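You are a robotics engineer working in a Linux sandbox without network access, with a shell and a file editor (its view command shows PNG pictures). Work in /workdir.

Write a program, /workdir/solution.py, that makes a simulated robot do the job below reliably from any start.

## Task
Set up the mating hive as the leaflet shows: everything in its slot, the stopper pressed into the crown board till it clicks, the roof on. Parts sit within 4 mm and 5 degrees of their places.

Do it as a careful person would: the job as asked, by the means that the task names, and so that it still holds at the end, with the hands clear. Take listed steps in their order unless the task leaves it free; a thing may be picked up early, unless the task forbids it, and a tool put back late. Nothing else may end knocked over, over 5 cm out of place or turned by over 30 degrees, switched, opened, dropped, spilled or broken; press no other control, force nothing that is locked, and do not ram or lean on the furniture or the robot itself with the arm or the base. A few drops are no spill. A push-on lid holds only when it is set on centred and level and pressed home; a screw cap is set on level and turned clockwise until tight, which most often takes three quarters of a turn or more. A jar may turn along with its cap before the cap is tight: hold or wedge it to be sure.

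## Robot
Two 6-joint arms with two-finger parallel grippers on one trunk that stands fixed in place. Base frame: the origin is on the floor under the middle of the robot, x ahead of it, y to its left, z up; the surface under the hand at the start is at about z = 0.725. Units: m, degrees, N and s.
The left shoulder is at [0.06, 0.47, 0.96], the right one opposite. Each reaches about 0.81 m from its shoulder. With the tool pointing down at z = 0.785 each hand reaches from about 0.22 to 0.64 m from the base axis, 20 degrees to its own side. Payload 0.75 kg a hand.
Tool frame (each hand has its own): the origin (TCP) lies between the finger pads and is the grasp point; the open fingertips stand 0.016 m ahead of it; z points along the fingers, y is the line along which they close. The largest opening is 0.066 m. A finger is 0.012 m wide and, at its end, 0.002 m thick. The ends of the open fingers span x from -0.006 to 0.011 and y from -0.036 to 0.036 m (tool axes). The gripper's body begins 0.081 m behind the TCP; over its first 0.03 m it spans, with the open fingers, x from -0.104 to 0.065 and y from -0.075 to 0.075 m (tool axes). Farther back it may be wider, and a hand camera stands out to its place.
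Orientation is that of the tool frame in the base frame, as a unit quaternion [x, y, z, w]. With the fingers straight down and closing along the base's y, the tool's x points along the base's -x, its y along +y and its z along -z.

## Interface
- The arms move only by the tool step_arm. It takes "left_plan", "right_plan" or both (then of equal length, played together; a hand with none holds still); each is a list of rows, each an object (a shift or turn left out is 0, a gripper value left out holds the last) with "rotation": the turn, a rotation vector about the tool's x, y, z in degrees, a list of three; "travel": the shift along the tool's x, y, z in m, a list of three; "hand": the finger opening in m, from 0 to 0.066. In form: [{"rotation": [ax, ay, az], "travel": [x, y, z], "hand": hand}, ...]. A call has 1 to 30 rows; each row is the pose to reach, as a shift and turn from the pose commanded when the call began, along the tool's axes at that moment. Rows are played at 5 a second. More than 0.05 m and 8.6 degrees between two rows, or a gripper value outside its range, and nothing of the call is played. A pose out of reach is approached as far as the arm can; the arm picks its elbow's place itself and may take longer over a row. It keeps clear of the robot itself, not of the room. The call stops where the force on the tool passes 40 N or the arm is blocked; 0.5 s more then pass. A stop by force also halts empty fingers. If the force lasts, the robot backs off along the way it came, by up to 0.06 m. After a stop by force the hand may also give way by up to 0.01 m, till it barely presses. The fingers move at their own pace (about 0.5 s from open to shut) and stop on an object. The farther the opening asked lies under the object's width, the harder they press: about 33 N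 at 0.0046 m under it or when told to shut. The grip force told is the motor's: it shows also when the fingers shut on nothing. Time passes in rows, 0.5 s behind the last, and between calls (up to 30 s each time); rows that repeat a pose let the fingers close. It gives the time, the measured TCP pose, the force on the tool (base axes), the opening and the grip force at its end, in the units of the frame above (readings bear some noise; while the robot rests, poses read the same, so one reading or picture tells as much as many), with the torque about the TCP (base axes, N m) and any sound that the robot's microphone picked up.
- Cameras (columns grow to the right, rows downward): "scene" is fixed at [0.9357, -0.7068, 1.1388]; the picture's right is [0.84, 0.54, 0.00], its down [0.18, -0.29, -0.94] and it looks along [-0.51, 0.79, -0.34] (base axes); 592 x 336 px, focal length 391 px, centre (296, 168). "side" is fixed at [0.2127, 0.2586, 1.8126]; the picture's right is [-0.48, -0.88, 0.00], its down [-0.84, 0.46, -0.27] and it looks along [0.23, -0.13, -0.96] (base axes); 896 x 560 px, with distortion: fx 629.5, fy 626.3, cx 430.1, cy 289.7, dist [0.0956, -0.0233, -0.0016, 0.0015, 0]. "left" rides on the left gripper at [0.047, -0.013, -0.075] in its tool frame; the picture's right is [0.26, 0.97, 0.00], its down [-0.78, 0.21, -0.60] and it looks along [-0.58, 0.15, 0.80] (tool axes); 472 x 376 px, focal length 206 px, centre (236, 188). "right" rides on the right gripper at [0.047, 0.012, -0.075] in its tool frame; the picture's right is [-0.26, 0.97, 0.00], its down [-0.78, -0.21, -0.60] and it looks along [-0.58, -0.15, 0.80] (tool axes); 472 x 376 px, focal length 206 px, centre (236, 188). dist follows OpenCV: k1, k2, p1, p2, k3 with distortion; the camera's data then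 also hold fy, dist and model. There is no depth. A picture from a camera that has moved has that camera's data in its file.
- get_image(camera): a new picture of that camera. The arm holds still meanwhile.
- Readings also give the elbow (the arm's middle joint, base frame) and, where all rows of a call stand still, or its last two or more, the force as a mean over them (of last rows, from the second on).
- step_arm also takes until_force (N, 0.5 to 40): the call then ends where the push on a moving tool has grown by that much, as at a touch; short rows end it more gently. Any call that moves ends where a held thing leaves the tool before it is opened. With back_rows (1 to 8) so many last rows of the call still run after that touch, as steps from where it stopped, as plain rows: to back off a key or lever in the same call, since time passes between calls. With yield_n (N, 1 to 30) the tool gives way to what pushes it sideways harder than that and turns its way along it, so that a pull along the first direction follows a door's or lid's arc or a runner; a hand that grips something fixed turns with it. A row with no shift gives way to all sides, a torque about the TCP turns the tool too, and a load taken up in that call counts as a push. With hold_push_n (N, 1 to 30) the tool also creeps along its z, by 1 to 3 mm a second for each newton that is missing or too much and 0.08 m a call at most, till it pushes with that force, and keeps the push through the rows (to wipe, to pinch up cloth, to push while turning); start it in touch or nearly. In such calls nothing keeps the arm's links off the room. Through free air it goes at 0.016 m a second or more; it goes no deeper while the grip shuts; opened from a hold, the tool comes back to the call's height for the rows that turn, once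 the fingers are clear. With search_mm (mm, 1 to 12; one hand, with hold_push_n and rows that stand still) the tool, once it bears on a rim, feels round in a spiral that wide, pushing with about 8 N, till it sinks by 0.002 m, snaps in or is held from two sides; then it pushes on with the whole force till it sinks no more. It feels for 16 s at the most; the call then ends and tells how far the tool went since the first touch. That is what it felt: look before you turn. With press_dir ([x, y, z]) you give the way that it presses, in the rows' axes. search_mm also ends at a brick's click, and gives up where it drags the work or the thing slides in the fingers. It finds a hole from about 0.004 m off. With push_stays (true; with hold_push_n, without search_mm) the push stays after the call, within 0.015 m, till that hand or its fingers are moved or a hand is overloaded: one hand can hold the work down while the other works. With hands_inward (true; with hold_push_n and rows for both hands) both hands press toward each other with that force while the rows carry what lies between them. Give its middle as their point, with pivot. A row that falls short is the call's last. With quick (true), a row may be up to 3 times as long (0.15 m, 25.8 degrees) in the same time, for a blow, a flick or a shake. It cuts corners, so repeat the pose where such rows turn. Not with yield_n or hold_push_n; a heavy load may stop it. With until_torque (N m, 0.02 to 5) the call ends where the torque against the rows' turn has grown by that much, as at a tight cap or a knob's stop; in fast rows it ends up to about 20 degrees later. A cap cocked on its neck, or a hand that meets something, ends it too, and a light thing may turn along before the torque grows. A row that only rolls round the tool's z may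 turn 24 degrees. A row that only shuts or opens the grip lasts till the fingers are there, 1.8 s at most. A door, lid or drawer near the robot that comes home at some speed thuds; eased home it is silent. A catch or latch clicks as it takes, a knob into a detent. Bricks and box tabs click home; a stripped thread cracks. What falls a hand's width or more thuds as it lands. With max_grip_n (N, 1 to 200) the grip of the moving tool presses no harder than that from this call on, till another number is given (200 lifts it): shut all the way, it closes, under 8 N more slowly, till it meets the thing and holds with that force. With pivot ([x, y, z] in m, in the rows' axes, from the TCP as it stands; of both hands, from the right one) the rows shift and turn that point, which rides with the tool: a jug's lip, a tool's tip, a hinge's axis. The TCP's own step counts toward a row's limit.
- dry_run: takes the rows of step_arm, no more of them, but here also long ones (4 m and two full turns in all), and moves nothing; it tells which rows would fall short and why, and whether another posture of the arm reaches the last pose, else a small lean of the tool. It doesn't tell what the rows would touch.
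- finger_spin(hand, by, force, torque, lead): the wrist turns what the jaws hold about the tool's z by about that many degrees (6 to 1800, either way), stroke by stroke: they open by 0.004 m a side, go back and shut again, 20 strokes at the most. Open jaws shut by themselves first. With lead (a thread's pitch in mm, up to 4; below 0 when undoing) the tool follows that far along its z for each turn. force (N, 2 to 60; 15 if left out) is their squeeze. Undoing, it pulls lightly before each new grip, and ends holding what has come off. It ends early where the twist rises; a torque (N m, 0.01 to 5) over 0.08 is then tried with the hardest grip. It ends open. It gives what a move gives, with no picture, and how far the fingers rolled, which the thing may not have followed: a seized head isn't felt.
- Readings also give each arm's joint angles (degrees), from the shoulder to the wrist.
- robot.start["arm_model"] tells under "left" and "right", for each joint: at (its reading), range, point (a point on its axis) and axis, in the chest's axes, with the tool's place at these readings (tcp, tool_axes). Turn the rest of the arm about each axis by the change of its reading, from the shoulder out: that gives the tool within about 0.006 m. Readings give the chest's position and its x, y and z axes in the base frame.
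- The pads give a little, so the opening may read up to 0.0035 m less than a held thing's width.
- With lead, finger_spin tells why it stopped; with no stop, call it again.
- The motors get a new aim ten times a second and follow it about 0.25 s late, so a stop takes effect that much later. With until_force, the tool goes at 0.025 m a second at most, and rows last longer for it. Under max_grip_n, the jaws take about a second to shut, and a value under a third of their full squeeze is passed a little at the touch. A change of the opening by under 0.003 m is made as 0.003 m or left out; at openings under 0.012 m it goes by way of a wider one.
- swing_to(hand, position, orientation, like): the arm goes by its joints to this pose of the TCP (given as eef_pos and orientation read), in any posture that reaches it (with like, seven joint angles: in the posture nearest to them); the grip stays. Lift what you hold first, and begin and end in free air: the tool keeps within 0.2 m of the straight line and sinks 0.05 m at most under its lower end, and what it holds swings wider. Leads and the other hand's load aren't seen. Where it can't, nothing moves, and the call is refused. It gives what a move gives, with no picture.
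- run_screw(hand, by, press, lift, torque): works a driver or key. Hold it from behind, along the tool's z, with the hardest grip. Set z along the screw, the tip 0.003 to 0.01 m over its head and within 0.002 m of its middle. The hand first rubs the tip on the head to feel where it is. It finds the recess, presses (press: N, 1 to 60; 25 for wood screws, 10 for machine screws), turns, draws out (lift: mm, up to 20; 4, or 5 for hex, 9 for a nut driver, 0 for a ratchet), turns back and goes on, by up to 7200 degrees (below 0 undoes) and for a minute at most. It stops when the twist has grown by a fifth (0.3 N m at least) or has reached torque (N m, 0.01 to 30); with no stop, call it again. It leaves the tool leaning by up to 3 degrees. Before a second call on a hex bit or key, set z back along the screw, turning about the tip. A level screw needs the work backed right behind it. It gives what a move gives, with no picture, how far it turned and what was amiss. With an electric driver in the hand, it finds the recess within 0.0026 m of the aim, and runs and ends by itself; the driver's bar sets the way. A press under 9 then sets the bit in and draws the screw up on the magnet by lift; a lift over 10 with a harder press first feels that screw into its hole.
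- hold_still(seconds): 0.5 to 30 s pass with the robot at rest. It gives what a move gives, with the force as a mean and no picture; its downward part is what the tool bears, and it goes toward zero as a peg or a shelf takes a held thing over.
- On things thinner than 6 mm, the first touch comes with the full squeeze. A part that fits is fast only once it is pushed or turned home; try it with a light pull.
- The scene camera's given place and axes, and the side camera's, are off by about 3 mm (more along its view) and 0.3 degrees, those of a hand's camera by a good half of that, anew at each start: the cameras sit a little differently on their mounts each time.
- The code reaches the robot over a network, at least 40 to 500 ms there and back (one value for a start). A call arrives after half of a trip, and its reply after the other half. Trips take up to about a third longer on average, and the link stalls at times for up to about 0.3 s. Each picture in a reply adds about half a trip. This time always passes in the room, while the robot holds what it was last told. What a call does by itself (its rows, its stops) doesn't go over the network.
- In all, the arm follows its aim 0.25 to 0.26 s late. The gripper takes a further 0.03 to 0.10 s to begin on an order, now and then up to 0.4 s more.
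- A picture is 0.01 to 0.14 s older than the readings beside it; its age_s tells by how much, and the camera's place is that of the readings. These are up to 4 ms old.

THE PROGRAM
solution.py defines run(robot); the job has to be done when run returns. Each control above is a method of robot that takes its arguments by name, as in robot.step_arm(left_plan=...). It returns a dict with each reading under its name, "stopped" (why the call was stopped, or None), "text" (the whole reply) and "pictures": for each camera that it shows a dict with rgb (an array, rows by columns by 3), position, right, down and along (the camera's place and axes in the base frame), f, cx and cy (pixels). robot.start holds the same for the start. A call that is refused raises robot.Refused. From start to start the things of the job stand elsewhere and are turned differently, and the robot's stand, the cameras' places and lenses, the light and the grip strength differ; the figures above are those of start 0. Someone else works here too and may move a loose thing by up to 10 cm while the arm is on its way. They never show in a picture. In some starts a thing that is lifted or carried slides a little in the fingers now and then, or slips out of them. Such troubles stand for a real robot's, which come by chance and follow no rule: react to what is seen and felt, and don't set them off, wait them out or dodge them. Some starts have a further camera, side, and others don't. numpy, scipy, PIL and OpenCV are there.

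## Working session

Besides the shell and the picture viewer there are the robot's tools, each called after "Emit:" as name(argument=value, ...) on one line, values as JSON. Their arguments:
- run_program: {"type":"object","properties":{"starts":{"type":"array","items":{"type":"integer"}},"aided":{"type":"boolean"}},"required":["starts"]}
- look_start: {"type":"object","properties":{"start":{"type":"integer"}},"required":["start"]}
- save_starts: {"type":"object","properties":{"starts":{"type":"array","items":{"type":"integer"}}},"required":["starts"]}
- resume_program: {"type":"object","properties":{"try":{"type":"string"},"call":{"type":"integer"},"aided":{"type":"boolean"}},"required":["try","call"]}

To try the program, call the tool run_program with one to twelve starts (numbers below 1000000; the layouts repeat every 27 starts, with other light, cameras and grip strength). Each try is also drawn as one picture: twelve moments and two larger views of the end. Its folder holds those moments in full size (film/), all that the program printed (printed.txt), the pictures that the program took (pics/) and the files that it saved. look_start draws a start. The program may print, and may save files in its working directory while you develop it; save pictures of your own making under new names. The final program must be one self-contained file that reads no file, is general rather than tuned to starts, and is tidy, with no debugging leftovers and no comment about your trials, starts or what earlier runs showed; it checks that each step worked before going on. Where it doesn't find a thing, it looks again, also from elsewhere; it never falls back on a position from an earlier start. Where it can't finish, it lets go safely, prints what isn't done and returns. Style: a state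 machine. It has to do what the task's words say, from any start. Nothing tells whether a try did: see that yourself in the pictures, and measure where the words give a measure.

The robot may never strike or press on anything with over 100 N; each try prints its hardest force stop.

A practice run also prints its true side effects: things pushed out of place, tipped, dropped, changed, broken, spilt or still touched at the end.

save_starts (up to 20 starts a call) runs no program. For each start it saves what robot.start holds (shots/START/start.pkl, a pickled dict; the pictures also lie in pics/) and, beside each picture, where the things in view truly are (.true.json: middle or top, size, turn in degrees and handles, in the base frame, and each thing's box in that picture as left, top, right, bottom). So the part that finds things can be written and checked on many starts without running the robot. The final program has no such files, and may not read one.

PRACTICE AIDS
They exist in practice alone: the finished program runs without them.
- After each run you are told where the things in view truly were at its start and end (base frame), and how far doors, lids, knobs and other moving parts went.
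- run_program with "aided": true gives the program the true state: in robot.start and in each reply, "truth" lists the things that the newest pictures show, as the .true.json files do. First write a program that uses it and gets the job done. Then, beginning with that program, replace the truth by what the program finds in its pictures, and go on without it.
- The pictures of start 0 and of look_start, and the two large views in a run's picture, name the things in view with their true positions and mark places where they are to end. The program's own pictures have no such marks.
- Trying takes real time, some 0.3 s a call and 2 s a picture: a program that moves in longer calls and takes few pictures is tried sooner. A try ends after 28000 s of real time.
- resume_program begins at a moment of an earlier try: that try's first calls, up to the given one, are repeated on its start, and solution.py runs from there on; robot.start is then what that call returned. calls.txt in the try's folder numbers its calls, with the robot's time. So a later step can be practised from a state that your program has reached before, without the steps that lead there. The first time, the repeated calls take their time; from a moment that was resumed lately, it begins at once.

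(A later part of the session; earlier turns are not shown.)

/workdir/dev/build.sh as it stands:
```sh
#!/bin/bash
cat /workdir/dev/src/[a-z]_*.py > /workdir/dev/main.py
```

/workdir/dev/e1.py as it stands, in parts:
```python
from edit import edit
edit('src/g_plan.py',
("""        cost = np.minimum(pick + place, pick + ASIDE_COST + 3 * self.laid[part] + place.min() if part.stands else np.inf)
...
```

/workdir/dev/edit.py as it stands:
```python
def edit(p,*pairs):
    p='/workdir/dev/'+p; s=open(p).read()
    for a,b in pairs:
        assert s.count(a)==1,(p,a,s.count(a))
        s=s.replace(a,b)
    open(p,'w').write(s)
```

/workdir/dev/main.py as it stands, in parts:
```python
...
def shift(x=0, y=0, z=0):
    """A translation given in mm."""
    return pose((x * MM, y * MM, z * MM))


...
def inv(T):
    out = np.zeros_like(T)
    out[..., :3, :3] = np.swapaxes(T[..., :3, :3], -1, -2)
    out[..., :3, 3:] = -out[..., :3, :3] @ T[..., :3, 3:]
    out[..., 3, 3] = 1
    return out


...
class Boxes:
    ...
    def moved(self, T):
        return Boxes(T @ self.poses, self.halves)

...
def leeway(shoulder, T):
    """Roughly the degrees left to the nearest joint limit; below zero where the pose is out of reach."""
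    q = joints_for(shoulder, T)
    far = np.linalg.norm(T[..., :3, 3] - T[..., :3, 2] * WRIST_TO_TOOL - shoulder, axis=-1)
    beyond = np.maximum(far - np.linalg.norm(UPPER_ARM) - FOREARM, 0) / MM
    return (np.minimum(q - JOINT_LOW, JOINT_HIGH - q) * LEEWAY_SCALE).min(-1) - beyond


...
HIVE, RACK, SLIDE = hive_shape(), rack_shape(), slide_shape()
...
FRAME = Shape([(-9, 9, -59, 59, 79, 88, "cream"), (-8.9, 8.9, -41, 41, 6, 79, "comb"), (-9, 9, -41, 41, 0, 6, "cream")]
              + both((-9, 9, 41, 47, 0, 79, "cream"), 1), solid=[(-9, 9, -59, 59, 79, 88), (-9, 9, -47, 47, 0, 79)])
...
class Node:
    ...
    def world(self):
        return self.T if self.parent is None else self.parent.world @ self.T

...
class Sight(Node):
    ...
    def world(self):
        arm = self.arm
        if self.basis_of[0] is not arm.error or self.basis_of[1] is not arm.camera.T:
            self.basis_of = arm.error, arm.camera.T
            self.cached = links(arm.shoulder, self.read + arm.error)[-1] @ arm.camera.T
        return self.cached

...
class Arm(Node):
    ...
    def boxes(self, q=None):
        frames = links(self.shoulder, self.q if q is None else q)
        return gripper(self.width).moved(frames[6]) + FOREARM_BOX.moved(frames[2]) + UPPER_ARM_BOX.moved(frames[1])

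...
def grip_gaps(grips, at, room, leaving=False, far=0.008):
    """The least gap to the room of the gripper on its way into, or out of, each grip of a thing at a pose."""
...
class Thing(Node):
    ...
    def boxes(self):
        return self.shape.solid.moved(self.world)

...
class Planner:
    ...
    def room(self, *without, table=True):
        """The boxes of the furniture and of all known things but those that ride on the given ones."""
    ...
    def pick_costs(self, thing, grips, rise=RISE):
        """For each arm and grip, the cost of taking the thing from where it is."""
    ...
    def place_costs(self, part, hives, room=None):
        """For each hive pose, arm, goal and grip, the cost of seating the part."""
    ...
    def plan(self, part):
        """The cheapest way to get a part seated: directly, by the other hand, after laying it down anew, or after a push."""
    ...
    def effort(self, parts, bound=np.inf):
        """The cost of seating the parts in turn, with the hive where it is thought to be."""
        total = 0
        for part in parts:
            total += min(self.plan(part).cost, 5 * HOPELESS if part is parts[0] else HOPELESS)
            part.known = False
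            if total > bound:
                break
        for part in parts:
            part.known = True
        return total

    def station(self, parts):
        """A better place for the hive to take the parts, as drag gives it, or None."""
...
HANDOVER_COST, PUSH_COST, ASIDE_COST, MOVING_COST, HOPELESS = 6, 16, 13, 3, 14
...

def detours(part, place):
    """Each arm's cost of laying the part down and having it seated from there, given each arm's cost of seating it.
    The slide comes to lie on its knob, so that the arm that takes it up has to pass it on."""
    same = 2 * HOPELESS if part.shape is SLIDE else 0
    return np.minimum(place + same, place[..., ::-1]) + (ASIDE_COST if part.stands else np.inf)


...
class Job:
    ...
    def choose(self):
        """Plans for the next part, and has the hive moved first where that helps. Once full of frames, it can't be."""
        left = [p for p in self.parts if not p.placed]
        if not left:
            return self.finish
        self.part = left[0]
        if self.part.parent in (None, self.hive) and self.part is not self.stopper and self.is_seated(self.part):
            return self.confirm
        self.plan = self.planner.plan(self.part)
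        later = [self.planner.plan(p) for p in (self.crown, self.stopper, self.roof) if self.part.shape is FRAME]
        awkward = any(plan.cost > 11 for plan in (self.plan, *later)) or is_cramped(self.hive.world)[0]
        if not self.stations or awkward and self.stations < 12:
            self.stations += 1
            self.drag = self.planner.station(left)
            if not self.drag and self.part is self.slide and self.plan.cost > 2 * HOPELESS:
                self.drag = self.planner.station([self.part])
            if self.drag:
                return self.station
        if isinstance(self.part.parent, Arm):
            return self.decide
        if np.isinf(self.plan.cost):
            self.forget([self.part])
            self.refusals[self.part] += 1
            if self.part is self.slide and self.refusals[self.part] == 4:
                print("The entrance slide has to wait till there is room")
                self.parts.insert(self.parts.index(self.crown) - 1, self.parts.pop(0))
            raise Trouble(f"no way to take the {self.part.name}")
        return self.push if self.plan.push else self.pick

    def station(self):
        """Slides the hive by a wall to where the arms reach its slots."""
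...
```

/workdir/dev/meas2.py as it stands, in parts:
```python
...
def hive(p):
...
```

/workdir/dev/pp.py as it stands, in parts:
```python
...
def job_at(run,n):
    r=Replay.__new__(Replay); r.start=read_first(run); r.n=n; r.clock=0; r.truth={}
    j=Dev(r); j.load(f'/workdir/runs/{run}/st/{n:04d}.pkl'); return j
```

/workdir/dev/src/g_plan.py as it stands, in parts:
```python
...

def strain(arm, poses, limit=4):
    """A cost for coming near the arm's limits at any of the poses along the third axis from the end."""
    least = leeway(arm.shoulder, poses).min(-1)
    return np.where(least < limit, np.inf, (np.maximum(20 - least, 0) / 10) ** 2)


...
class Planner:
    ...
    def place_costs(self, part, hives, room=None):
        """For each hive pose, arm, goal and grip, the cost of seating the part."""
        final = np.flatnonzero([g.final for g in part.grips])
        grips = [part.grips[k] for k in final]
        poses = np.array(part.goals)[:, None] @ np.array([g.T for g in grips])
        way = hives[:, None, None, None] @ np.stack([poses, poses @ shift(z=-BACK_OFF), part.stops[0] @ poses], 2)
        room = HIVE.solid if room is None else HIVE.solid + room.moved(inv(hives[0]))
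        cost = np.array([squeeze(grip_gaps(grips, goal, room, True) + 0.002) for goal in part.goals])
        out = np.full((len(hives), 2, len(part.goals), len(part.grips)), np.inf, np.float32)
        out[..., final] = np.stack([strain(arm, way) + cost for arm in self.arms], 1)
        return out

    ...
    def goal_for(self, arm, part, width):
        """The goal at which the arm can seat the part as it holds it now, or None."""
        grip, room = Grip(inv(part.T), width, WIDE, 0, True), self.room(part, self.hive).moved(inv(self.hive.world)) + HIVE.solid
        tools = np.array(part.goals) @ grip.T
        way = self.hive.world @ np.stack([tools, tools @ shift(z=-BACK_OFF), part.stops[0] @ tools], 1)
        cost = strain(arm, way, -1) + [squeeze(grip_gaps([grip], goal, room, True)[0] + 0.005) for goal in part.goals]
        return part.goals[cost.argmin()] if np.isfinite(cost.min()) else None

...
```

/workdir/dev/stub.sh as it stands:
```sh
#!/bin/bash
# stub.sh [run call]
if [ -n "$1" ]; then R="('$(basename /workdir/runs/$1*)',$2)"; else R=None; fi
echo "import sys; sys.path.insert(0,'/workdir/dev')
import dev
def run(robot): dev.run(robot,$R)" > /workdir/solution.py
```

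```bash
cd /workdir/dev; cat pp.py; ls ../runs/063_start3023/st | head -40; cat src/f_parts.py
```

```text
from dev import *
from world import topmap
def job_at(run,n):
    r=Replay.__new__(Replay); r.start=read_first(run); r.n=n; r.clock=0; r.truth={}
    j=Dev(r); j.load(f'/workdir/runs/{run}/st/{n:04d}.pkl'); return j
0029.pkl
0055.pkl
0075.pkl
0136.pkl
0192.pkl
0244.pkl
0312.pkl
0366.pkl
0418.pkl
0422.pkl
0449.pkl
0453.pkl
0457.pkl
0461.pkl
0465.pkl
0469.pkl
0473.pkl
0478.pkl
0482.pkl
0486.pkl
0490.pkl
0494.pkl
0498.pkl
0502.pkl
0506.pkl
0510.pkl
0514.pkl
0518.pkl
0522.pkl
0526.pkl
0530.pkl
0534.pkl
0538.pkl
0542.pkl
0546.pkl
0550.pkl
0576.pkl
0581.pkl
0585.pkl
0589.pkl


# ------------------------------------------------------------------ grips and places

Grip = namedtuple("Grip", "T width opening cost final")
RELEASE = 5 * MM
PAD = shift(3, 0, 6)
BACK_OFF = 40
HALF_TURN = (EYE, rz(180))
SEEN = 0.24
QUARTERS, FAN = (0, 90, 180, 270), range(-45, 46, 15)
X, Y, Z = np.eye(3)


def pinches(point, across, width, slack, tilts=range(-60, 61, 10), cost=0.0, final=True, toward=(0, 0, -1)):
    """Grips that pinch a point (mm) across a direction, each tilted about that direction."""
    return [Grip(pose(np.array(point) * MM, np.c_[np.cross(y, toward), y, toward]) @ ry(tilt) @ inv(PAD),
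                 width * MM, (width + slack) * MM, cost + (tilt / 45) ** 2, final)
            for y in (unit(across), -unit(across)) for tilt in tilts]


def grip_gaps(grips, at, room, leaving=False, far=0.008):
    """The least gap to the room of the gripper on its way into, or out of, each grip of a thing at a pose."""
    poses = np.array([g.T for g in grips])
    openings = np.array([g.width + RELEASE - 2 * MM if leaving else g.opening for g in grips])
    way = np.array([shift(z=-back) for back in (0, BACK_OFF / 2, BACK_OFF)])
    gaps = np.zeros(len(grips))
    for opening in set(openings):
        same = openings == opening
        gaps[same] = gripper(opening).gaps(at @ poses[same, None] @ way, room, far).reshape(-1, len(way)).min(1)
    return gaps


class Thing(Node):
    """A thing on the table. turns: poses of it with much the same outline. rests: the ways it lies, the usual one first.
    tumbles: it may have fallen, and lie anyhow. known: its pose holds now. seen: its pose tells where to look.
    placed: it stays where it is, whether it shows or not."""

    def __init__(self, name, shape, turns=(EYE,), rests=(EYE,), grips=(), mass=0.0, tumbles=False):
        super().__init__(name)
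        self.shape, self.turns, self.rests, self.mass, self.tumbles = shape, turns, rests, mass, tumbles
        self.known = self.seen = self.placed = False
        self.grips = [g for g, gap in zip(grips, grip_gaps(grips, EYE, shape.solid)) if gap > 0.2 * MM] if grips else []

    def boxes(self):
        return self.shape.solid.moved(self.world)

    def centre(self):
        return apply(self.world, self.shape.middle)

    def doubt(self, size=1.0):
        """How the thing may have moved: in the fingers, in its slot, or about on the table."""
        if isinstance(self.parent, Arm):
            return self.at_pads(spread(1.5, 0.1, 1.5, 0.1, 2.5, 0.1)) * size
        about = adjoint(pose(self.shape.middle, self.T[:3, :3].T))
        if self.parent is not None:
            return about @ spread(1, 1, 0.6, 0.5, 0.5, 0.6) * size
        return about @ (spread(2, 2, 0, 0, 0, 1.5) if self.lies_flat() else spread(1.5, 1.5, 1, 1.2, 1.2, 1.5)) * size

    def least_share(self):
        """The share of its edges that has to show. Cork hardly stands out against the crown board."""
        if self.placed or self.parent and self.shape is STOPPER:
            return 0
        return SEEN / 2 if isinstance(self.parent, Arm) else SEEN

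    def at_pads(self, doubt):
        return adjoint(inv(self.T) @ PAD) @ doubt

    def lies_flat(self):
        level = any(self.T[2, :3] @ rest[2, :3] > 0.9999 for rest in self.rests)
        return level and self.shape is not SLIDE and abs(apply(self.T, self.shape.hull)[:, 2].min() - TABLE) < 0.3 * MM


class Part(Thing):
    """A thing that goes into the hive. goals: its right poses there. stops: where it is lined up
    on its way in, as shifts from the goal along the hive's axes. stands: it may be laid on the table.
    proud: how many mm too high it may look at its last stop, well short of where it could catch."""

    def __init__(self, name, shape, place, alike, stops, stands=True, proud=4.5, **more):
        super().__init__(name, shape, **more)
        self.stands, self.proud = stands, proud
        self.goals = [shift(*place) @ T for T in alike]
        self.stops = [shift(*stop) for stop in stops]
        showing = apply(self.goals[0], shape.hull)[:, 2] > 0.095
        self.marks = shape.hull[showing] if showing.any() else shape.hull

    def nearest_goal(self, T):
        return min(self.goals, key=lambda goal: angle_between(goal, T))

    def off(self, T, goal):
        """How far the corners that show in the hive are from their places."""
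        if self.shape is STOPPER:
            return apply(T, self.shape.middle[None]) - apply(goal, self.shape.middle[None])
        return apply(T, self.marks) - apply(goal, self.marks)


def above(*heights):
    return [(0, 0, h) for h in heights]


def turns_about(shape, *turns):
    return [pose(shape.middle) @ T @ pose(-shape.middle) for T in turns]


def make_slide():
    middle = shift(0, 1.7, 28)
    turns = [middle @ ry(a) @ rz(b) @ inv(middle) for a in QUARTERS for b in (0, 180)]
    grips = pinches((0, -11, 48), X, 16, 11, range(-30, 31, 10), toward=unit((0, 1, -1)))
    for height, skew, roll in product((18, 28, 38, 48), (0, -11, 11, -22, 22), (0, -12, 12)):
        R = (ry(skew) @ rz(roll))[:3, :3]
        cost = ((height - 33) / 15) ** 2 + (skew / 12) ** 2 + (roll / 9) ** 2
        width = (50 + 0.2 * abs(skew)) / R[0, 0]
        grips += pinches((0, 2.5, height), R @ X, width, 66 - width, range(-84, 85, 12), cost, False, toward=R @ -Y)
    for (y, z, length, lean), x in product(((1.7, 28, 56, 0), (-2.1, 30.6, 60, 26)), (0, -5, 5, -14, 14)):
        R = rx(lean)[:3, :3]
        grips += pinches((x, y, z), R @ Z, length, 66 - length, range(-56, 57, 8), 3 + lean / 10 + abs(x) / 10, False, toward=R @ -Y)
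    return Part("entrance slide", SLIDE, (PORCH, -70.4, 12), [EYE],
                [(0, -25, 60), (0, -4, 37), *above(35, 28.5, 0)],
                turns=turns, rests=(rx(64), rx(-90)), grips=grips, mass=0.015, tumbles=True)


def rim_pinches(thickness, slack, side):
    """Grips on the faces of a plate: at its top to seat it, and all round to pass it on."""
    grips = [g for y in (-20, 0, 20) for g in pinches((0, y, 85), X, thickness, slack, cost=abs(y) / 30)]
    for sign, (y, z, rise) in product((-1, 1), ((side, 82, -1), (side, 60, -1), (side, 40, 0), (side - 10, 12, 1), (10, 12, 9))):
        grips += pinches((0, sign * y, z), X, thickness, slack, FAN, 1 + (z < 50), False, toward=unit((0, -sign, rise)))
    return grips


def make_excluder():
    return Part("queen excluder", EXCLUDER, (46, 0, 12), HALF_TURN, above(125, 109, 102.5, 96.5, 0), stands=False,
                grips=rim_pinches(4, 18, 47), mass=0.03, rests=(ry(90),), turns=turns_about(EXCLUDER, EYE, rx(90)))


def make_feeder():
    grips = pinches((0, 0, 85), Y, 8, 24) + pinches((0, 0, 90), Y, 8, 24, cost=0.5)
    grips += [g for x in (-4, 4) for g in pinches((x, 0, 95), Y, 8, 24, (-44, -38, -32, 32, 38, 44), 2, False)]
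    for y, z in ((-1, 0), (1, 0), (0, -1)):
        grips += pinches((0, 30 * y, 48 + 30 * z), X, 49, 17, FAN, 2, False, toward=(0, -y, -z))
    return Part("fondant feeder", FEEDER, (79.5, 0, 12), HALF_TURN, above(125, 109, 102.5, 96.5, 91, 84.5, 0), grips=grips,
                mass=0.15, rests=(EYE, ry(90), rx(90)), turns=turns_about(FEEDER, *map(rx, QUARTERS)))


def make_frames():
    grips = rim_pinches(18, 14, 44) + pinches((0, 0, 86), X, 18, 7, FAN, 4)
    for face, end, (x, y) in product((-1, 1), (-1, 1), ((4, 57.5), (6.5, 57))):
        grips += pinches((x * face, y * end, 83.5), Z, 9, 16, range(-48, 49, 12), x / 2, False, toward=-face * X)
    return [Part(f"comb frame {k + 1}", FRAME, (x, 0, 23), HALF_TURN, above(112, 19, 12.5, 6.5, 0), stands=False, grips=grips,
                 mass=0.04, rests=(EYE, ry(90)), turns=turns_about(FRAME, *map(rx, QUARTERS)))
            for k, x in enumerate(np.take(FRAME_SLOTS, (2, 3, 1, 0)))]


def make_crown():
    grips = [g for x in (-1, 1) for g in pinches((51 * x, 0, 18), Y, 17, 20) + pinches((67.5 * x, 0, 18), X, 55, 11, cost=1)]
    for x, y in ((-1, 0), (1, 0), (0, -1), (0, 1)):
        grips += pinches((105 * x, 45 * y + 35 * x, 3), Z, 6, 18, FAN, 3, False, toward=(-x, -y, 0))
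    return Part("crown board", CROWN, (0, 0, 112), HALF_TURN, above(35, 9, 0), proud=3, grips=grips, mass=0.09)


def make_stopper():
    around, grips = [rz(a) for a in range(0, 360, 30)], []
    for T in around[:6]:
        grips += [g._replace(T=g.T @ shift(z=-4.5)) for g in pinches((0, 0, 19), T[:3, 0], 26, 20, FAN)]
        grips += pinches((0, 0, 5), T[:3, 0], 24, 22, range(-90, 91, 30), 2, False, toward=Z)
    return Part("stopper", STOPPER, (0, 0, 112), around, above(35, 10, 2), proud=2.4, grips=grips, mass=0.005,
                rests=(EYE, rx(85.3), rx(180)), turns=turns_about(STOPPER, EYE, rx(180), *(T @ rx(88) for T in around)))


def make_roof():
    grips = pinches((0, 0, 58), Y, 20, 20, range(-32, 33, 16))
    for x in (-1, 1):
        grips += pinches((13 * x, 0, 58), Y, 20, 20, (-5, 5), 2.6, toward=unit((-x, 0, -1)))
    return Part("hive roof", ROOF, (0, 0, 104), HALF_TURN, above(51, 19, 0), grips=grips, mass=0.2)


def make_parts():
    """The parts in the leaflet's order."""
    return [make_slide(), make_excluder(), make_feeder(), *make_frames(), make_crown(), make_stopper(), make_roof()]


def make_hive():
    places = [((x, y, 80), Y) for x in (0, -80, 80) for y in (-59, 59)] + [((x, 0, 80), X) for x in (-112, 112)]
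    walls = [g for p, across in places for g in pinches(p, across, 14, 20, FAN, abs(p[0]) / 80, False)]
    return Thing("mating hive", HIVE, HALF_TURN, grips=walls, mass=0.25)
```

```bash
cd /workdir/dev; cat > t3023.py <<'E'
from pp import *
import main as M
for n in (75,312,366,418,422,449):
    j=job_at('063_start3023',n); P=j.planner
    print('--',n,'stations',j.stations,'hive',np.round(j.hive.world[:3,3],3), round(np.degrees(np.arctan2(j.hive.world[1,0],j.hive.world[0,0]))))
    for part in j.parts:
        if part.placed or not part.known: continue
        pick=P.pick_costs(part,part.grips)
        place=P.place_costs(part,j.hive.world[None],P.room(part,j.hive))[0].min(1)
        print(part.name,'pick',np.round(pick.min(1),1),'place',np.round(place.min(1),1),'plan',round(float(P.plan(part).cost),1), 'parent', getattr(part.parent,'name',None))
E
python t3023.py 2>&1 | tail -70; sed -n 278,350p src/h_job.py
```

```text
-- 75 stations 2 hive [ 0.5  -0.    0.72] 170
entrance slide pick [inf 0.8] place [ 0. inf] plan 6.8 parent None
queen excluder pick [inf  0.] place [0. 0.] plan 0.4 parent frame holder
fondant feeder pick [0. 0.] place [0.  0.9] plan 0.1 parent None
comb frame 1 pick [inf  0.] place [0.1 0. ] plan 0.8 parent frame holder
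comb frame 2 pick [inf  0.] place [0. 0.] plan 0.5 parent frame holder
comb frame 3 pick [inf  0.] place [inf  0.] plan 1.5 parent frame holder
comb frame 4 pick [inf  0.] place [inf inf] plan inf parent frame holder
crown board pick [0.1 inf] place [0. 0.] plan 0.2 parent None
stopper pick [inf  0.] place [0. 0.] plan 0.4 parent None
hive roof pick [ 0. inf] place [0. 0.] plan 0.5 parent None
-- 312 stations 2 hive [ 0.5  -0.01  0.72] 170
comb frame 2 pick [inf  0.] place [0. 0.] plan 0.5 parent frame holder
comb frame 3 pick [inf  0.] place [inf  0.] plan 1.7 parent frame holder
comb frame 4 pick [inf  0.] place [inf inf] plan inf parent frame holder
crown board pick [0.1 inf] place [0. 0.] plan 0.2 parent None
stopper pick [inf  0.] place [0. 0.] plan 0.4 parent None
hive roof pick [ 0. inf] place [0. 0.] plan 0.5 parent None
-- 366 stations 2 hive [ 0.5  -0.01  0.72] 170
comb frame 3 pick [inf  0.] place [inf  0.] plan 1.4 parent frame holder
comb frame 4 pick [inf  0.] place [inf inf] plan inf parent frame holder
crown board pick [0.1 inf] place [0. 0.] plan 0.2 parent None
stopper pick [inf  0.] place [0. 0.] plan 0.4 parent None
hive roof pick [ 0. inf] place [0. 0.] plan 0.5 parent None
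-- 418 stations 2 hive [ 0.5  -0.    0.72] 170
comb frame 4 pick [inf  0.] place [inf inf] plan inf parent frame holder
crown board pick [0.1 inf] place [0. 0.] plan 0.2 parent None
stopper pick [inf  0.] place [0. 0.] plan 0.4 parent None
hive roof pick [ 0. inf] place [0. 0.] plan 0.5 parent None
-- 422 stations 3 hive [ 0.5  -0.    0.72] 170
comb frame 4 pick [inf  0.] place [inf inf] plan inf parent None
crown board pick [0.1 inf] place [0. 0.] plan 0.2 parent None
stopper pick [inf  0.] place [0. 0.] plan 0.4 parent None
hive roof pick [ 0. inf] place [0. 0.] plan 0.5 parent None
-- 449 stations 4 hive [ 0.5  -0.    0.72] 170
comb frame 4 pick [inf  0.] place [inf inf] plan inf parent None
crown board pick [0.3 inf] place [0. 0.] plan 0.3 parent None
stopper pick [inf  0.] place [0. 0.] plan 0.4 parent None
hive roof pick [ 0. inf] place [0. 0.] plan 0.5 parent None
                short = (arm.T - goal)[:3, 3] @ unit((start - T)[:3, 3])
                if arm.miss(goal, points) < (within if k == count - 1 else max(within, 2 * MM)) and short < 2 * MM:
                    break
            if short > 2.4 * MM:
                arm.bias = bias
                return False
        return True

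    # -------------------------------------------------------------- taking and letting go

    def close_in(self, arm, thing, grip):
        """Brings the fingers, by sight, to their place at a thing."""
        def tool(back=0):
            return thing.world @ grip.T @ shift(z=-back)

        giver = thing.parent if isinstance(thing.parent, Arm) else None
        eyes, near = [arm, giver] if giver else [arm], [t for t in (thing, thing.parent) if t in self.things]
        if not giver:
            self.make_way(arm, [tool(), tool(120), shift(z=RISE) @ tool()])
        arm.open()
        for back in (120, 85):
            if gripper(WIDE).gaps(tool(back), self.planner.room(), 0.03)[0] > 0.02 and self.go(arm, tool(back), must=False):
                self.observe(eyes, near if giver else [t for t in self.known() if t in near or self.is_near(t, thing)])
                break
        arm.grip(grip.opening)
        if not self.slip_to(arm, tool(BACK_OFF)) and not self.go(arm, tool(BACK_OFF), must=False):
            self.go(arm, tool(2 * BACK_OFF))
        for _ in range(3):
            self.observe(eyes, near)
            off = arm.miss(tool(BACK_OFF))
            arm.settle(tool(BACK_OFF), 1.5 * MM)
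            if off < 4 * MM:
                break
        if not self.lower(arm, tool(), FINGERTIPS):
            arm.glide(tool(BACK_OFF))
            self.belief.loosen(arm, np.eye(6) * math.radians(0.4))
            raise Trouble(f"the fingers met something on their way to the {thing.name}")

    def take(self, arm, thing, grip):
        """Grips a thing; the other hand lets it go if it held it."""
        giver = thing.parent if isinstance(thing.parent, Arm) else None
        self.close_in(arm, thing, grip)
        arm.grip(0)
        if not max(0.3 * grip.width, grip.width - 0.012) < arm.width < grip.width + 0.006:
            arm.grip(grip.opening)
            arm.glide(arm.T @ shift(z=-BACK_OFF))
            self.forget([thing])
            raise Trouble(f"the {thing.name} is not between the fingers")
        if giver:
            giver.load = None
            giver.grip(WIDE)
            giver.glide(giver.T @ shift(z=-2 * BACK_OFF))
        thing.parent, thing.T, thing.tumbles = arm, inv(grip.T), thing is not self.hive
        arm.hold(thing, grip)
        self.belief.reset(thing, thing.at_pads(spread(1.5, 0.4, 1.5, 0.8, 2.5, 0.6) if grip.final else spread(2, 1, 2, 5, 5, 5)))

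    @staticmethod
    def is_near(one, two):
        return np.linalg.norm(one.centre() - two.centre()) < 0.22

    def let_go(self, arm, parent):
        """Opens a little, backs out and rises. The thing then rides on the parent, or on the table."""
        thing = arm.load
        arm.mass = 0
        arm.glide(arm.T, learn=0)
        thing.parent, thing.T = parent, inv(parent.world if parent else EYE) @ thing.world
        if parent is None:
            thing.T = laid_down(thing)
        arm.load = None
        arm.grip(min(arm.width + (RELEASE if parent else 3 * RELEASE), WIDE))
        self.belief.reset(thing, thing.doubt(1.5))
        arm.glide(arm.T @ shift(z=-BACK_OFF), pace=0.008)
        self.rise(arm)
```

```bash
cd /workdir/dev; cat > t3023b.py <<'E'
from pp import *
import main as M
import time
j=job_at('063_start3023',418); P=j.planner
part=[p for p in j.parts if not p.placed][0]
grips=[g for g in part.grips if g.final]
poses = np.array(part.goals)[:, None] @ np.array([g.T for g in grips])
way = j.hive.world @ np.stack([poses, poses @ M.shift(z=-M.BACK_OFF), part.stops[0] @ poses], 2)
room=M.HIVE.solid+P.room(part,j.hive).moved(M.inv(j.hive.world))
gaps=np.array([M.grip_gaps(grips, goal, room, True) for goal in part.goals])
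for arm in j.arms:
    lw=M.leeway(arm.shoulder,way).min(-1)
    print(arm.name, np.round(lw[0],0), np.round(gaps[0]*1000,1))
print(M.FRAME_SLOTS)
pc=P.pick_costs(j.hive,j.hive.grips,0)
print(np.isfinite(pc).sum(1), pc.min(1))
g=M.grip_gaps(j.hive.grips,j.hive.world,sum((t.boxes() for t in j.things if t.parent is j.hive), P.room(j.hive)))
for gr,x in zip(j.hive.grips,g):
    if x>0: print(np.round(gr.T[:3,3]*1000), round(x*1000,1), [np.round(M.leeway(a.shoulder,j.hive.world@gr.T),0) for a in j.arms])
E
python t3023b.py 2>&1 | tail -70; grep -l "not where it was: .*mating hive" ../runs/0[4-6]*/log.txt | wc -l; grep -c "" /dev/null; grep -h "not where it was" ../runs/0[5-6]*/log.txt | sort | uniq -c | sort -rn | head -20
```

```text
left [-255. -231. -206. -186. -170. -153. -135. -117.  -99.  -82.  -66.  -55.  -57.  -56.  -55.  -69.  -85. -102. -120. -138. -156. -173. -189. -209. -234. -258. -269. -245. -220. -199. -182. -164. -145.
 -126. -108.  -90.  -74.  -62.  -63.  -63.  -62.  -76.  -93. -111. -130. -149. -167. -185. -202. -223. -248. -272. -283. -259. -233. -212. -194. -175. -156. -136. -117.  -99.  -82.  -69.  -70.  -70.
  -69.  -84. -102. -120. -140. -159. -178. -197. -215. -237. -262. -286. -232. -199. -173. -146. -117.  -90.  -67.  -69.  -93. -120. -149. -176. -202. -236.] [-9.5 -3.2 -3.  -0.1  0.5  0.5  1.   0.5  0.5 -1.5 -3.  -6.4 -9.9 -7.6 -3.2 -3.  -0.1  0.5  0.5  1.   0.5  0.5 -1.5 -3.  -7.  -9.5 -9.5 -3.2 -3.  -0.1  0.5  0.5  1.   0.5  0.5 -1.5 -3.  -7.  -9.5
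 -9.5 -3.2 -3.  -0.1  0.5  0.5  1.   0.5  0.5 -1.5 -3.  -7.  -9.5 -7.6 -3.2 -3.  -0.1  0.5  0.5  1.   0.5  0.5 -1.5 -3.  -7.  -9.5 -9.5 -3.2 -3.  -0.1  0.5  0.5  1.   0.5  0.5 -1.5 -3.  -6.4 -9.9
 -3.   0.5  0.5  2.   0.5 -0.5 -3.  -3.   0.5  0.5  2.   0.5 -0.5 -3. ]
right [  18.  -11.  -33.  -58.  -85. -113. -140. -167. -191. -219. -247. -277. -305. -301. -273. -242. -215. -187. -162. -136. -108.  -81.  -54.  -29.   -1.   20.   27.   13.  -20.  -45.  -71.  -98. -125.
 -151. -176. -202. -230. -260. -287. -284. -256. -226. -198. -172. -147. -121.  -94.  -67.  -40.  -16.   16.   29.   34.   23.    0.  -31.  -57.  -84. -110. -136. -160. -186. -213. -243. -270. -267.
 -239. -209. -182. -156. -132. -106.  -79.  -53.  -27.    7.   26.   35.   -7.  -45.  -85. -125. -164. -202. -245. -241. -199. -160. -121.  -80.  -41.    4.] [-9.5 -3.2 -3.  -0.1  0.5  0.5  1.   0.5  0.5 -1.5 -3.  -6.4 -9.9 -7.6 -3.2 -3.  -0.1  0.5  0.5  1.   0.5  0.5 -1.5 -3.  -7.  -9.5 -9.5 -3.2 -3.  -0.1  0.5  0.5  1.   0.5  0.5 -1.5 -3.  -7.  -9.5
 -9.5 -3.2 -3.  -0.1  0.5  0.5  1.   0.5  0.5 -1.5 -3.  -7.  -9.5 -7.6 -3.2 -3.  -0.1  0.5  0.5  1.   0.5  0.5 -1.5 -3.  -7.  -9.5 -9.5 -3.2 -3.  -0.1  0.5  0.5  1.   0.5  0.5 -1.5 -3.  -6.4 -9.9
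 -3.   0.5  0.5  2.   0.5 -0.5 -3.  -3.   0.5  0.5  2.   0.5 -0.5 -3. ]
(-85, -50, -15, 20)
[0 0] [inf inf]
[-83. -59.  86.] 3.6 [np.float64(-92.0), np.float64(-145.0)]
[-83.  59.  86.] 3.6 [np.float64(-157.0), np.float64(-53.0)]
[-112.    0.   87.] 8.0 [np.float64(-210.0), np.float64(-49.0)]
[-112.   -1.   87.] 8.0 [np.float64(-177.0), np.float64(-81.0)]
[-112.   -3.   86.] 8.0 [np.float64(-146.0), np.float64(-119.0)]
[-112.   -4.   85.] 8.0 [np.float64(-121.0), np.float64(-162.0)]
[-112.   -6.   84.] 8.0 [np.float64(-103.0), np.float64(-206.0)]
[-112.   -0.   87.] 8.0 [np.float64(-105.0), np.float64(-201.0)]
[-112.    1.   87.] 8.0 [np.float64(-123.0), np.float64(-157.0)]
[-112.    3.   86.] 8.0 [np.float64(-149.0), np.float64(-115.0)]
[-112.    4.   85.] 8.0 [np.float64(-181.0), np.float64(-77.0)]
[-112.    6.   84.] 8.0 [np.float64(-214.0), np.float64(-47.0)]
11
0
     16 Trouble: not where it was: queen excluder
      9 Trouble: not where it was: mating hive
      8 Trouble: not where it was: entrance slide
      8 Trouble: not where it was: crown board
      6 Trouble: not where it was: stopper
      5 Trouble: not where it was: hive roof
      4 Trouble: not where it was: fondant feeder
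      2 Trouble: not where it was: frame holder
      2 Trouble: not where it was: comb frame 3
      1 Trouble: not where it was: fondant feeder, entrance slide
```

```bash
cd /workdir; for f in $(grep -l "not where it was: .*mating hive" runs/0[3-6]*/log.txt); do echo "$f: $(grep -B2 'not where it was: .*mating hive' $f | grep -v Trouble | grep match | cut -c1-90 | tail -1) | before: $(sed '/not where it was: .*mating hive/q' $f | grep -c '^Taking')"; done
```

```text
runs/043_start1/log.txt:   34   124s match l hive 0.01/192 LOST ['mating hive'] 0.3s hive[ 62. -17.   0.] y-1 t0/0 | before: 0
runs/044_start16/log.txt:   33   149s match l hive 0.17/408 LOST ['mating hive'] 0.3s hive[ 49. -29.   0.] y+5 t0/0 | before: 0
runs/044_start18/log.txt:   39   155s match l hive 0.00/387 LOST ['mating hive'] 0.3s hive[-81.  34.   0.] y+1 t0/0 | before: 0
runs/052_start1003/log.txt:   33   142s match l hive 0.03/409 LOST ['mating hive'] 0.3s hive[-69. -10.   0.] y+1 t0/0 | before: 0
runs/053_start1017/log.txt:  571  1144s match lr roof 0.58/193 | off [ 2.1 -4.1 50. ] [-0.5 -0.4  0.1] LOST ['mating h | before: 11
runs/054_start1030/log.txt:   34   137s match l hive 0.09/318 LOST ['mating hive'] 0.3s hive[-47.   1.  -0.] y+3 t0/0 | before: 0
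runs/057_start1042/log.txt:   34   131s match l hive 0.05/390 LOST ['mating hive'] 0.3s hive[-66. -19.   0.] y-6 t0/0 | before: 0
runs/061_start1043/log.txt:  367   806s match rl feeder 0.52/250 | off [ -0.4   0.1 109.6] [-0.1  0.2 -0. ] LOST ['mat | before: 4
runs/062_start3012/log.txt:   34   133s match l hive 0.02/396 LOST ['mating hive'] 0.3s hive[ 46. -67.   0.] y+2 t0/0 | before: 0
runs/063_start3013/log.txt:  531  1113s match lr board 0.37/312 | off [ 1.2  1.9 32.4] [-0.1  0.   0.9] LOST ['mating  | before: 9
runs/063_start3020/log.txt:  522  1080s match lr roof 0.51/353 | off [ 4.7 -1.6 52.3] [-0.  -0.7 -0. ] LOST ['mating h | before: 10
```

```bash
cd /workdir; for f in 053_start1017 063_start3013 063_start3020 061_start1043; do echo == $f; grep -B3 -A10 'not where it was: .*mating hive' runs/$f/log.txt | cut -c1-230; done
```

```text
== 053_start1017
 562  1119s    width 19.4
 565  1125s match l roof 0.57/132  0.1s roof[ 5. -2. -0.] y+0 t0/0
 571  1144s match lr roof 0.58/193 | off [ 2.1 -4.1 50. ] [-0.5 -0.4  0.1] LOST ['mating hive'] 0.6s roof[ 2. -1.  1.] y-0 t1/1 hive[ 2. -2. -0.] y-0 t0/0
Trouble: not where it was: mating hive
 575  1156s match r leafle 0.65/63 holder 0.68/228  0.2s holder[ 2. -3.  0.] y-0 t0/0
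 577  1160s match r holder 0.65/98 holder 0.56/26  0.2s holder[-0. -5.  0.] y-0 t0/0
 577  1160s spot mating hive 2 False  [0.34 0.04 0.78] 7.0s 
 579  1172s match r holder 0.67/166  0.1s holder[-0. -5.  0.] y-0 t0/0
 579  1172s spot mating hive 3 True 0.43/757 [0.34 0.04 0.78] 10.2s hive[ 0. -4. -0.] y-0 t0/0
 580  1172s match l roof 0.55/130  0.1s roof[ 4. -1. -1.] y+0 t5/5
 585  1198s match lr roof 0.66/345 hive 0.37/190 | off [ 3.5  2.  50.3] [-0.3 -0.6  0.2]  0.4s roof[-1. -3. -1.] y+0 t1/0 hive[-2. -3. -0.] y-0 t0/0
 591  1210s    lower True [-0.   0.2  0.7] miss 0.5 F [5.9, -8.2, -2.7]
 593  1210s match lr roof 0.71/343 hive 0.43/91 | off [ 0.3 -0.5 19.6] [ 0.1 -0.   0.1]  0.4s roof[-1. -2. -1.] y-0 t0/1 hive[-2. -3. -0.] y-0 t0/0
 598  1219s    lower True [-0.8  0.2  0.9] miss 1.0 F [-0.1, -1.3, 0.4]
== 063_start3013
 522  1092s    width 17.3
 525  1096s match l board 0.45/156  0.1s board[ 1. -4. -0.] y-1 t0/0
 531  1113s match lr board 0.37/312 | off [ 1.2  1.9 32.4] [-0.1  0.   0.9] LOST ['mating hive'] 1.2s board[-1. -5. -1.] y+0 t0/0 hive[-0. -5.  0.] y-1 t0/0
Trouble: not where it was: mating hive
 534  1122s match r roof 0.31/54 leafle 0.60/104 holder 0.58/376  0.4s roof[  4. -10.  -0.] y-1 t0/0
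 536  1125s match r leafle 0.59/141 holder 0.33/212  0.3s roof[  4. -10.  -0.] y-1 t0/0
 536  1125s spot mating hive 2 True 0.53/942 [0.43 0.15 0.78] 8.7s hive[-3. -1.  0.] y-0 t0/0
 537  1125s match l board 0.44/151  0.2s board[ 2. -8.  1.] y+0 t5/5
 541  1145s match lr board 0.43/350 hive 0.40/255 | off [-10.5  -1.4  26.4] [-0.   7.7  0.6]  1.2s board[-2. -4. -0.] y-0 t8/7 hive[-2. -4.  0.] y-1 t0/0
 544  1148s match lr board 0.45/349 hive 0.39/256 | off [-0.9 -0.6 36.5] [ 0.2  0.2 -0.3]  1.0s board[-1. -4. -0.] y-1 t0/0 hive[-1. -5.  0.] y-1 t0/0
 548  1156s    lower True [-0.8  0.6 -0.7] miss 1.2 F [-3.8, 2.3, -0.6]
 550  1156s match lr board 0.45/292 hive 0.39/250 | off [-0.4 -0.9  8.6] [-0.1  0.1  0.1]  0.9s board[-0. -5.  0.] y-1 t0/0 hive[-1. -4.  0.] y-1 t0/0
 555  1165s    lower True [-0.2  0.3  0.6] miss 0.7 F [2.4, -0.3, 0.4]
 557  1165s match lr board 0.41/204 hive 0.46/307 | off [-0.4 -0.1  0.6] [ 0.  -0.2  0.1]  1.1s board[-0. -5.  0.] y-1 t0/0 hive[-0. -5.  0.] y-1 t0/0
== 063_start3020
 503  1025s    width 19.5
 506  1031s match l roof 0.56/137  0.1s roof[ 3. -4.  0.] y-0 t0/0
 511  1046s match lr roof 0.55/322 | off [ 0.6  1.3 50.2] [-0.1  0.1  0. ] LOST ['mating hive'] 0.8s roof[ 1. -2. -2.] y+0 t0/0 hive[ 2. -1.  0.] y-1 t0/0
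Trouble: not where it was: mating hive
 515  1060s match r leafle 0.42/132 holder 0.61/279  0.2s holder[-2. -1.  0.] y+0 t0/0
 517  1064s match r leafle 0.39/41 holder 0.46/347 holder 0.56/118  0.2s holder[-2. -1.  0.] y+0 t0/0
 517  1064s spot mating hive 2 True 0.42/543 [ 0.36 -0.03  0.78] 5.0s hive[-1. -2.  0.] y-0 t0/0
 518  1064s match l roof 0.56/138  0.1s roof[ 4. -2.  1.] y-0 t12/11
 522  1080s match lr roof 0.51/353 | off [ 4.7 -1.6 52.3] [-0.  -0.7 -0. ] LOST ['mating hive'] 0.8s roof[-2. -4. -1.] y+1 t1/1 hive[-2. -2.  0.] y-0 t0/0
Trouble: not where it was: mating hive
 526  1096s match r leafle 0.26/110 holder 0.00/9  0.1s holder[-2. -1.  0.] y+0 t0/0
 528  1100s match r leafle 0.58/85  0.1s holder[-2. -1.  0.] y+0 t0/0
 528  1100s spot mating hive 2 True 0.47/544 [ 0.36 -0.03  0.78] 5.3s hive[-2. -3.  0.] y-0 t0/0
 529  1100s match l roof 0.56/138  0.1s roof[ 4. -4.  1.] y+0 t12/11
 533  1118s match lr roof 0.62/322 hive 0.28/180 | off [-1.2 -0.9 50.4] [0.  0.3 0.2]  0.6s roof[-2. -3. -1.] y+0 t0/0 hive[-2. -3.  0.] y-0 t0/0
 535  1123s    lower True [ 0.   0.3 -0.6] miss 0.8 F [0.3, -1.4, -0.4]
 537  1123s match lr roof 0.67/327 hive 0.39/91 | off [-0.9 -0.2 17.8] [-0.1  0.4 -0. ]  0.4s roof[-2. -3. -1.] y-0 t0/0 hive[-2. -3.  0.] y-0 t0/0
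 544  1136s    lower True [ 0.3 -1.1  0.3] miss 1.7 F [-4.8, 4.7, -1.5]
 546  1136s match lr roof 0.65/314 hive 0.39/84 | off [2.  0.7 0.6] [ 0.1  0.  -0.1]  0.4s roof[-3. -3. -1.] y-0 t0/0 hive[-3. -2.  0.] y+0 t0/0
 553  1146s match lr roof 0.73/476 hive 0.40/84 | off [3.1 0.4 0.5] [-0.1  0.2 -0.1]  0.7s roof[-3. -3.  0.] y-0 t0/0 hive[-3. -2.  0.] y+0 t0/0
== 061_start1043
 359   800s    lower False [ 2.1 -0.   5.7] miss 3.8 F [2.7, 1.1, 14.5]
 361   800s match rl feeder 0.54/239 hive 0.26/385 | off [  0.6  -0.1 108.3] [-0.2 -1.8 -0.1]  0.9s feeder[-5.  3.  1.] y+0 t2/2 hive[-4.  3. -0.] y-1 t0/0
 367   806s match rl feeder 0.52/250 | off [ -0.4   0.1 109.6] [-0.1  0.2 -0. ] LOST ['mating hive'] 1.4s feeder[-4.  3.  1.] y+0 t0/0 hive[-4.  3. -0.] y-0 t0/0
Trouble: not where it was: mating hive
 371   821s match l board 0.57/113 holder 0.57/61 stoppe 0.64/29 LOST ['frame holder'] 0.9s roof[-4.  2. -0.] y+0 t0/0
 373   825s match l roof 0.51/34 board 0.57/107 holder 0.60/134 stoppe 0.62/49  0.3s roof[-4.  2. -0.] y+0 t0/0
 373   825s spot mating hive 2 True 0.51/1129 [ 0.37 -0.03  0.78] 3.0s hive[-4.  3. -0.] y-0 t0/0
 375   831s match l hive 0.36/346 leafle 0.40/69 holder 0.63/87  0.3s hive[-4.  3. -0.] y-0 t0/0 roof[-4.  2. -0.] y+0 t0/0
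 377   834s match l hive 0.24/246 leafle 0.32/61 holder 0.71/44  0.3s hive[-4.  3. -0.] y-0 t0/0 roof[-4.  2. -0.] y+0 t0/0
 377   834s spot frame holder 2 True 0.54/341 [ 0.48 -0.28  0.74] 5.9s holder[-2.  2.  0.] y+0 t0/0
 378   834s match r feeder 0.53/148  0.2s feeder[-5.  2.  0.] y+0 t16/16
 383   853s match rl feeder 0.56/209 hive 0.30/361 | off [  2.7   0.5 121.5] [ 0.3 -0.4  0.3]  0.8s feeder[-4.  2.  1.] y-0 t0/1 hive[-3.  3. -0.] y-0 t0/0
 386   858s    lower True [-0.2  0.7 -0. ] miss 1.2 F [1.0, 2.2, 4.0]
 388   858s match rl feeder 0.56/201 hive 0.30/378 | off [  0.4  -1.  109. ] [-0.2 -0.2 -0.2]  0.9s feeder[-4.  2.  1.] y+1 t0/0 hive[-3.  2. -0.] y-0 t0/0
```

```bash
cd /workdir/dev; cp -r src src_bak_1710; python - <<'E'
from edit import edit
edit('src/h_job.py',
("later = [self.planner.plan(p) for p in (self.crown, self.stopper, self.roof) if self.part.shape is FRAME]",
 "later = [self.planner.plan(p) for p in left[1:] if self.part.shape is FRAME]"))
edit('src/g_plan.py',
("""        for part in parts:
            total += min(self.plan(part).cost, 5 * HOPELESS if part is parts[0] else HOPELESS)
""","""        for part, cap in zip(parts, caps(parts)):
            total += min(self.plan(part).cost, cap)
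"""),
("""        for part in parts:
            cap = 5 * HOPELESS if part is parts[0] else HOPELESS
            if part.shape""","""        for part, cap in zip(parts, caps(parts)):
            if part.shape"""),
("""def detours(part, place):""",'''def caps(parts):
    """The most that each part's cost counts. It is less for a later part, as long as the hive can be moved again for it."""
    return [5 * HOPELESS if part is parts[0] or parts[0].shape is FRAME else HOPELESS for part in parts]


def detours(part, place):'''))
E
./build.sh; cat > t3023c.py <<'E'
from pp import *
import main as M
import time
for n in (244,312,366):
    j=job_at('063_start3023',n); P=j.planner
    left=[p for p in j.parts if not p.placed]
    t=time.time(); d=P.station(left); 
    print(n, time.time()-t, None if d is None else (d[0], d[1].name, np.round(d[3][-1][:3,3],3), round(np.degrees(np.arctan2(d[3][-1][1,0],d[3][-1][0,0])))))
    if d is not None:
        j.hive.T=d[3][-1]
        print([round(float(P.plan(p).cost),1) for p in left])
E
python t3023c.py
```

```text
244 7.159753322601318 (np.float64(0.7911111111111111), 'left', array([ 0.39, -0.03,  0.72]), 124)
[0.0, 0.0, 0.0, 1.0, 0.1, 0.0, 0.1]
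312 9.305340051651001 None
366 8.773103475570679 None
```

```bash
cd /workdir/dev; grep -n "strain(" src/*.py | cut -c1-170; python - <<'E'
from edit import edit
edit('src/g_plan.py',
('''def strain(arm, poses, limit=4):
    """A cost for coming near the arm's limits at any of the poses along the third axis from the end."""
    least = leeway(arm.shoulder, poses).min(-1)
    return np.where(least < limit, np.inf, (np.maximum(20 - least, 0) / 10) ** 2)
''','''def strain(arm, poses, risk=np.inf):
    """A cost for coming near the arm's limits at any of the poses along the third axis from the end; risk is that of touching them."""
    least = leeway(arm.shoulder, poses).min(-1)
    return np.where(least < -1, np.inf, (np.maximum(20 - least, 0) / 10) ** 2 + np.where(least < 4, risk, 0))
'''),
("np.stack([strain(arm, way) + cost for arm in self.arms], 1)","np.stack([strain(arm, way, 3 * HOPELESS) + cost for arm in self.arms], 1)"),
("strain(arm, way, -1)","strain(arm, way, 0)"))
E
./build.sh; python t3023c.py; ./stub.sh; cat ../solution.py
```

```text
src/g_plan.py:13:def strain(arm, poses, limit=4):
src/g_plan.py:142:        cost = np.array([strain(arm, way) for arm in self.arms]) + [g.cost for g in grips]
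src/g_plan.py:161:        out[..., final] = np.stack([strain(arm, way) + cost for arm in self.arms], 1)
src/g_plan.py:205:                costs = cost + extra + strain(arm, poses) / 2 + 1 + LEANS[:, 2, 2]
src/g_plan.py:232:        cost = strain(arm, way, -1) + [squeeze(grip_gaps([grip], goal, room, True)[0] + 0.005) for goal in part.goals]
src/g_plan.py:243:        cost = strain(arm, np.stack([tools, tools @ shift(z=-BACK_OFF), shift(z=60) @ tools], 1))
src/g_plan.py:279:        ends += [strain(arm, goal @ poses[:, None] @ shift(z=-2 * BACK_OFF)[None]) + (np.inf if arm.load else 0) for arm in self.arms]
src/g_plan.py:284:                cost = ends + [strain(arm, way @ poses[:, None]) for arm in self.arms] + len(way) / 25
244 9.315878868103027 (np.float64(0.7911111111111111), 'left', array([ 0.39, -0.03,  0.72]), 124)
[0.0, 0.0, 0.0, 1.0, 0.1, 0.0, 0.1]
312 11.97216534614563 None
366 11.216744184494019 None
import sys; sys.path.insert(0,'/workdir/dev')
import dev
def run(robot): dev.run(robot,None)
```

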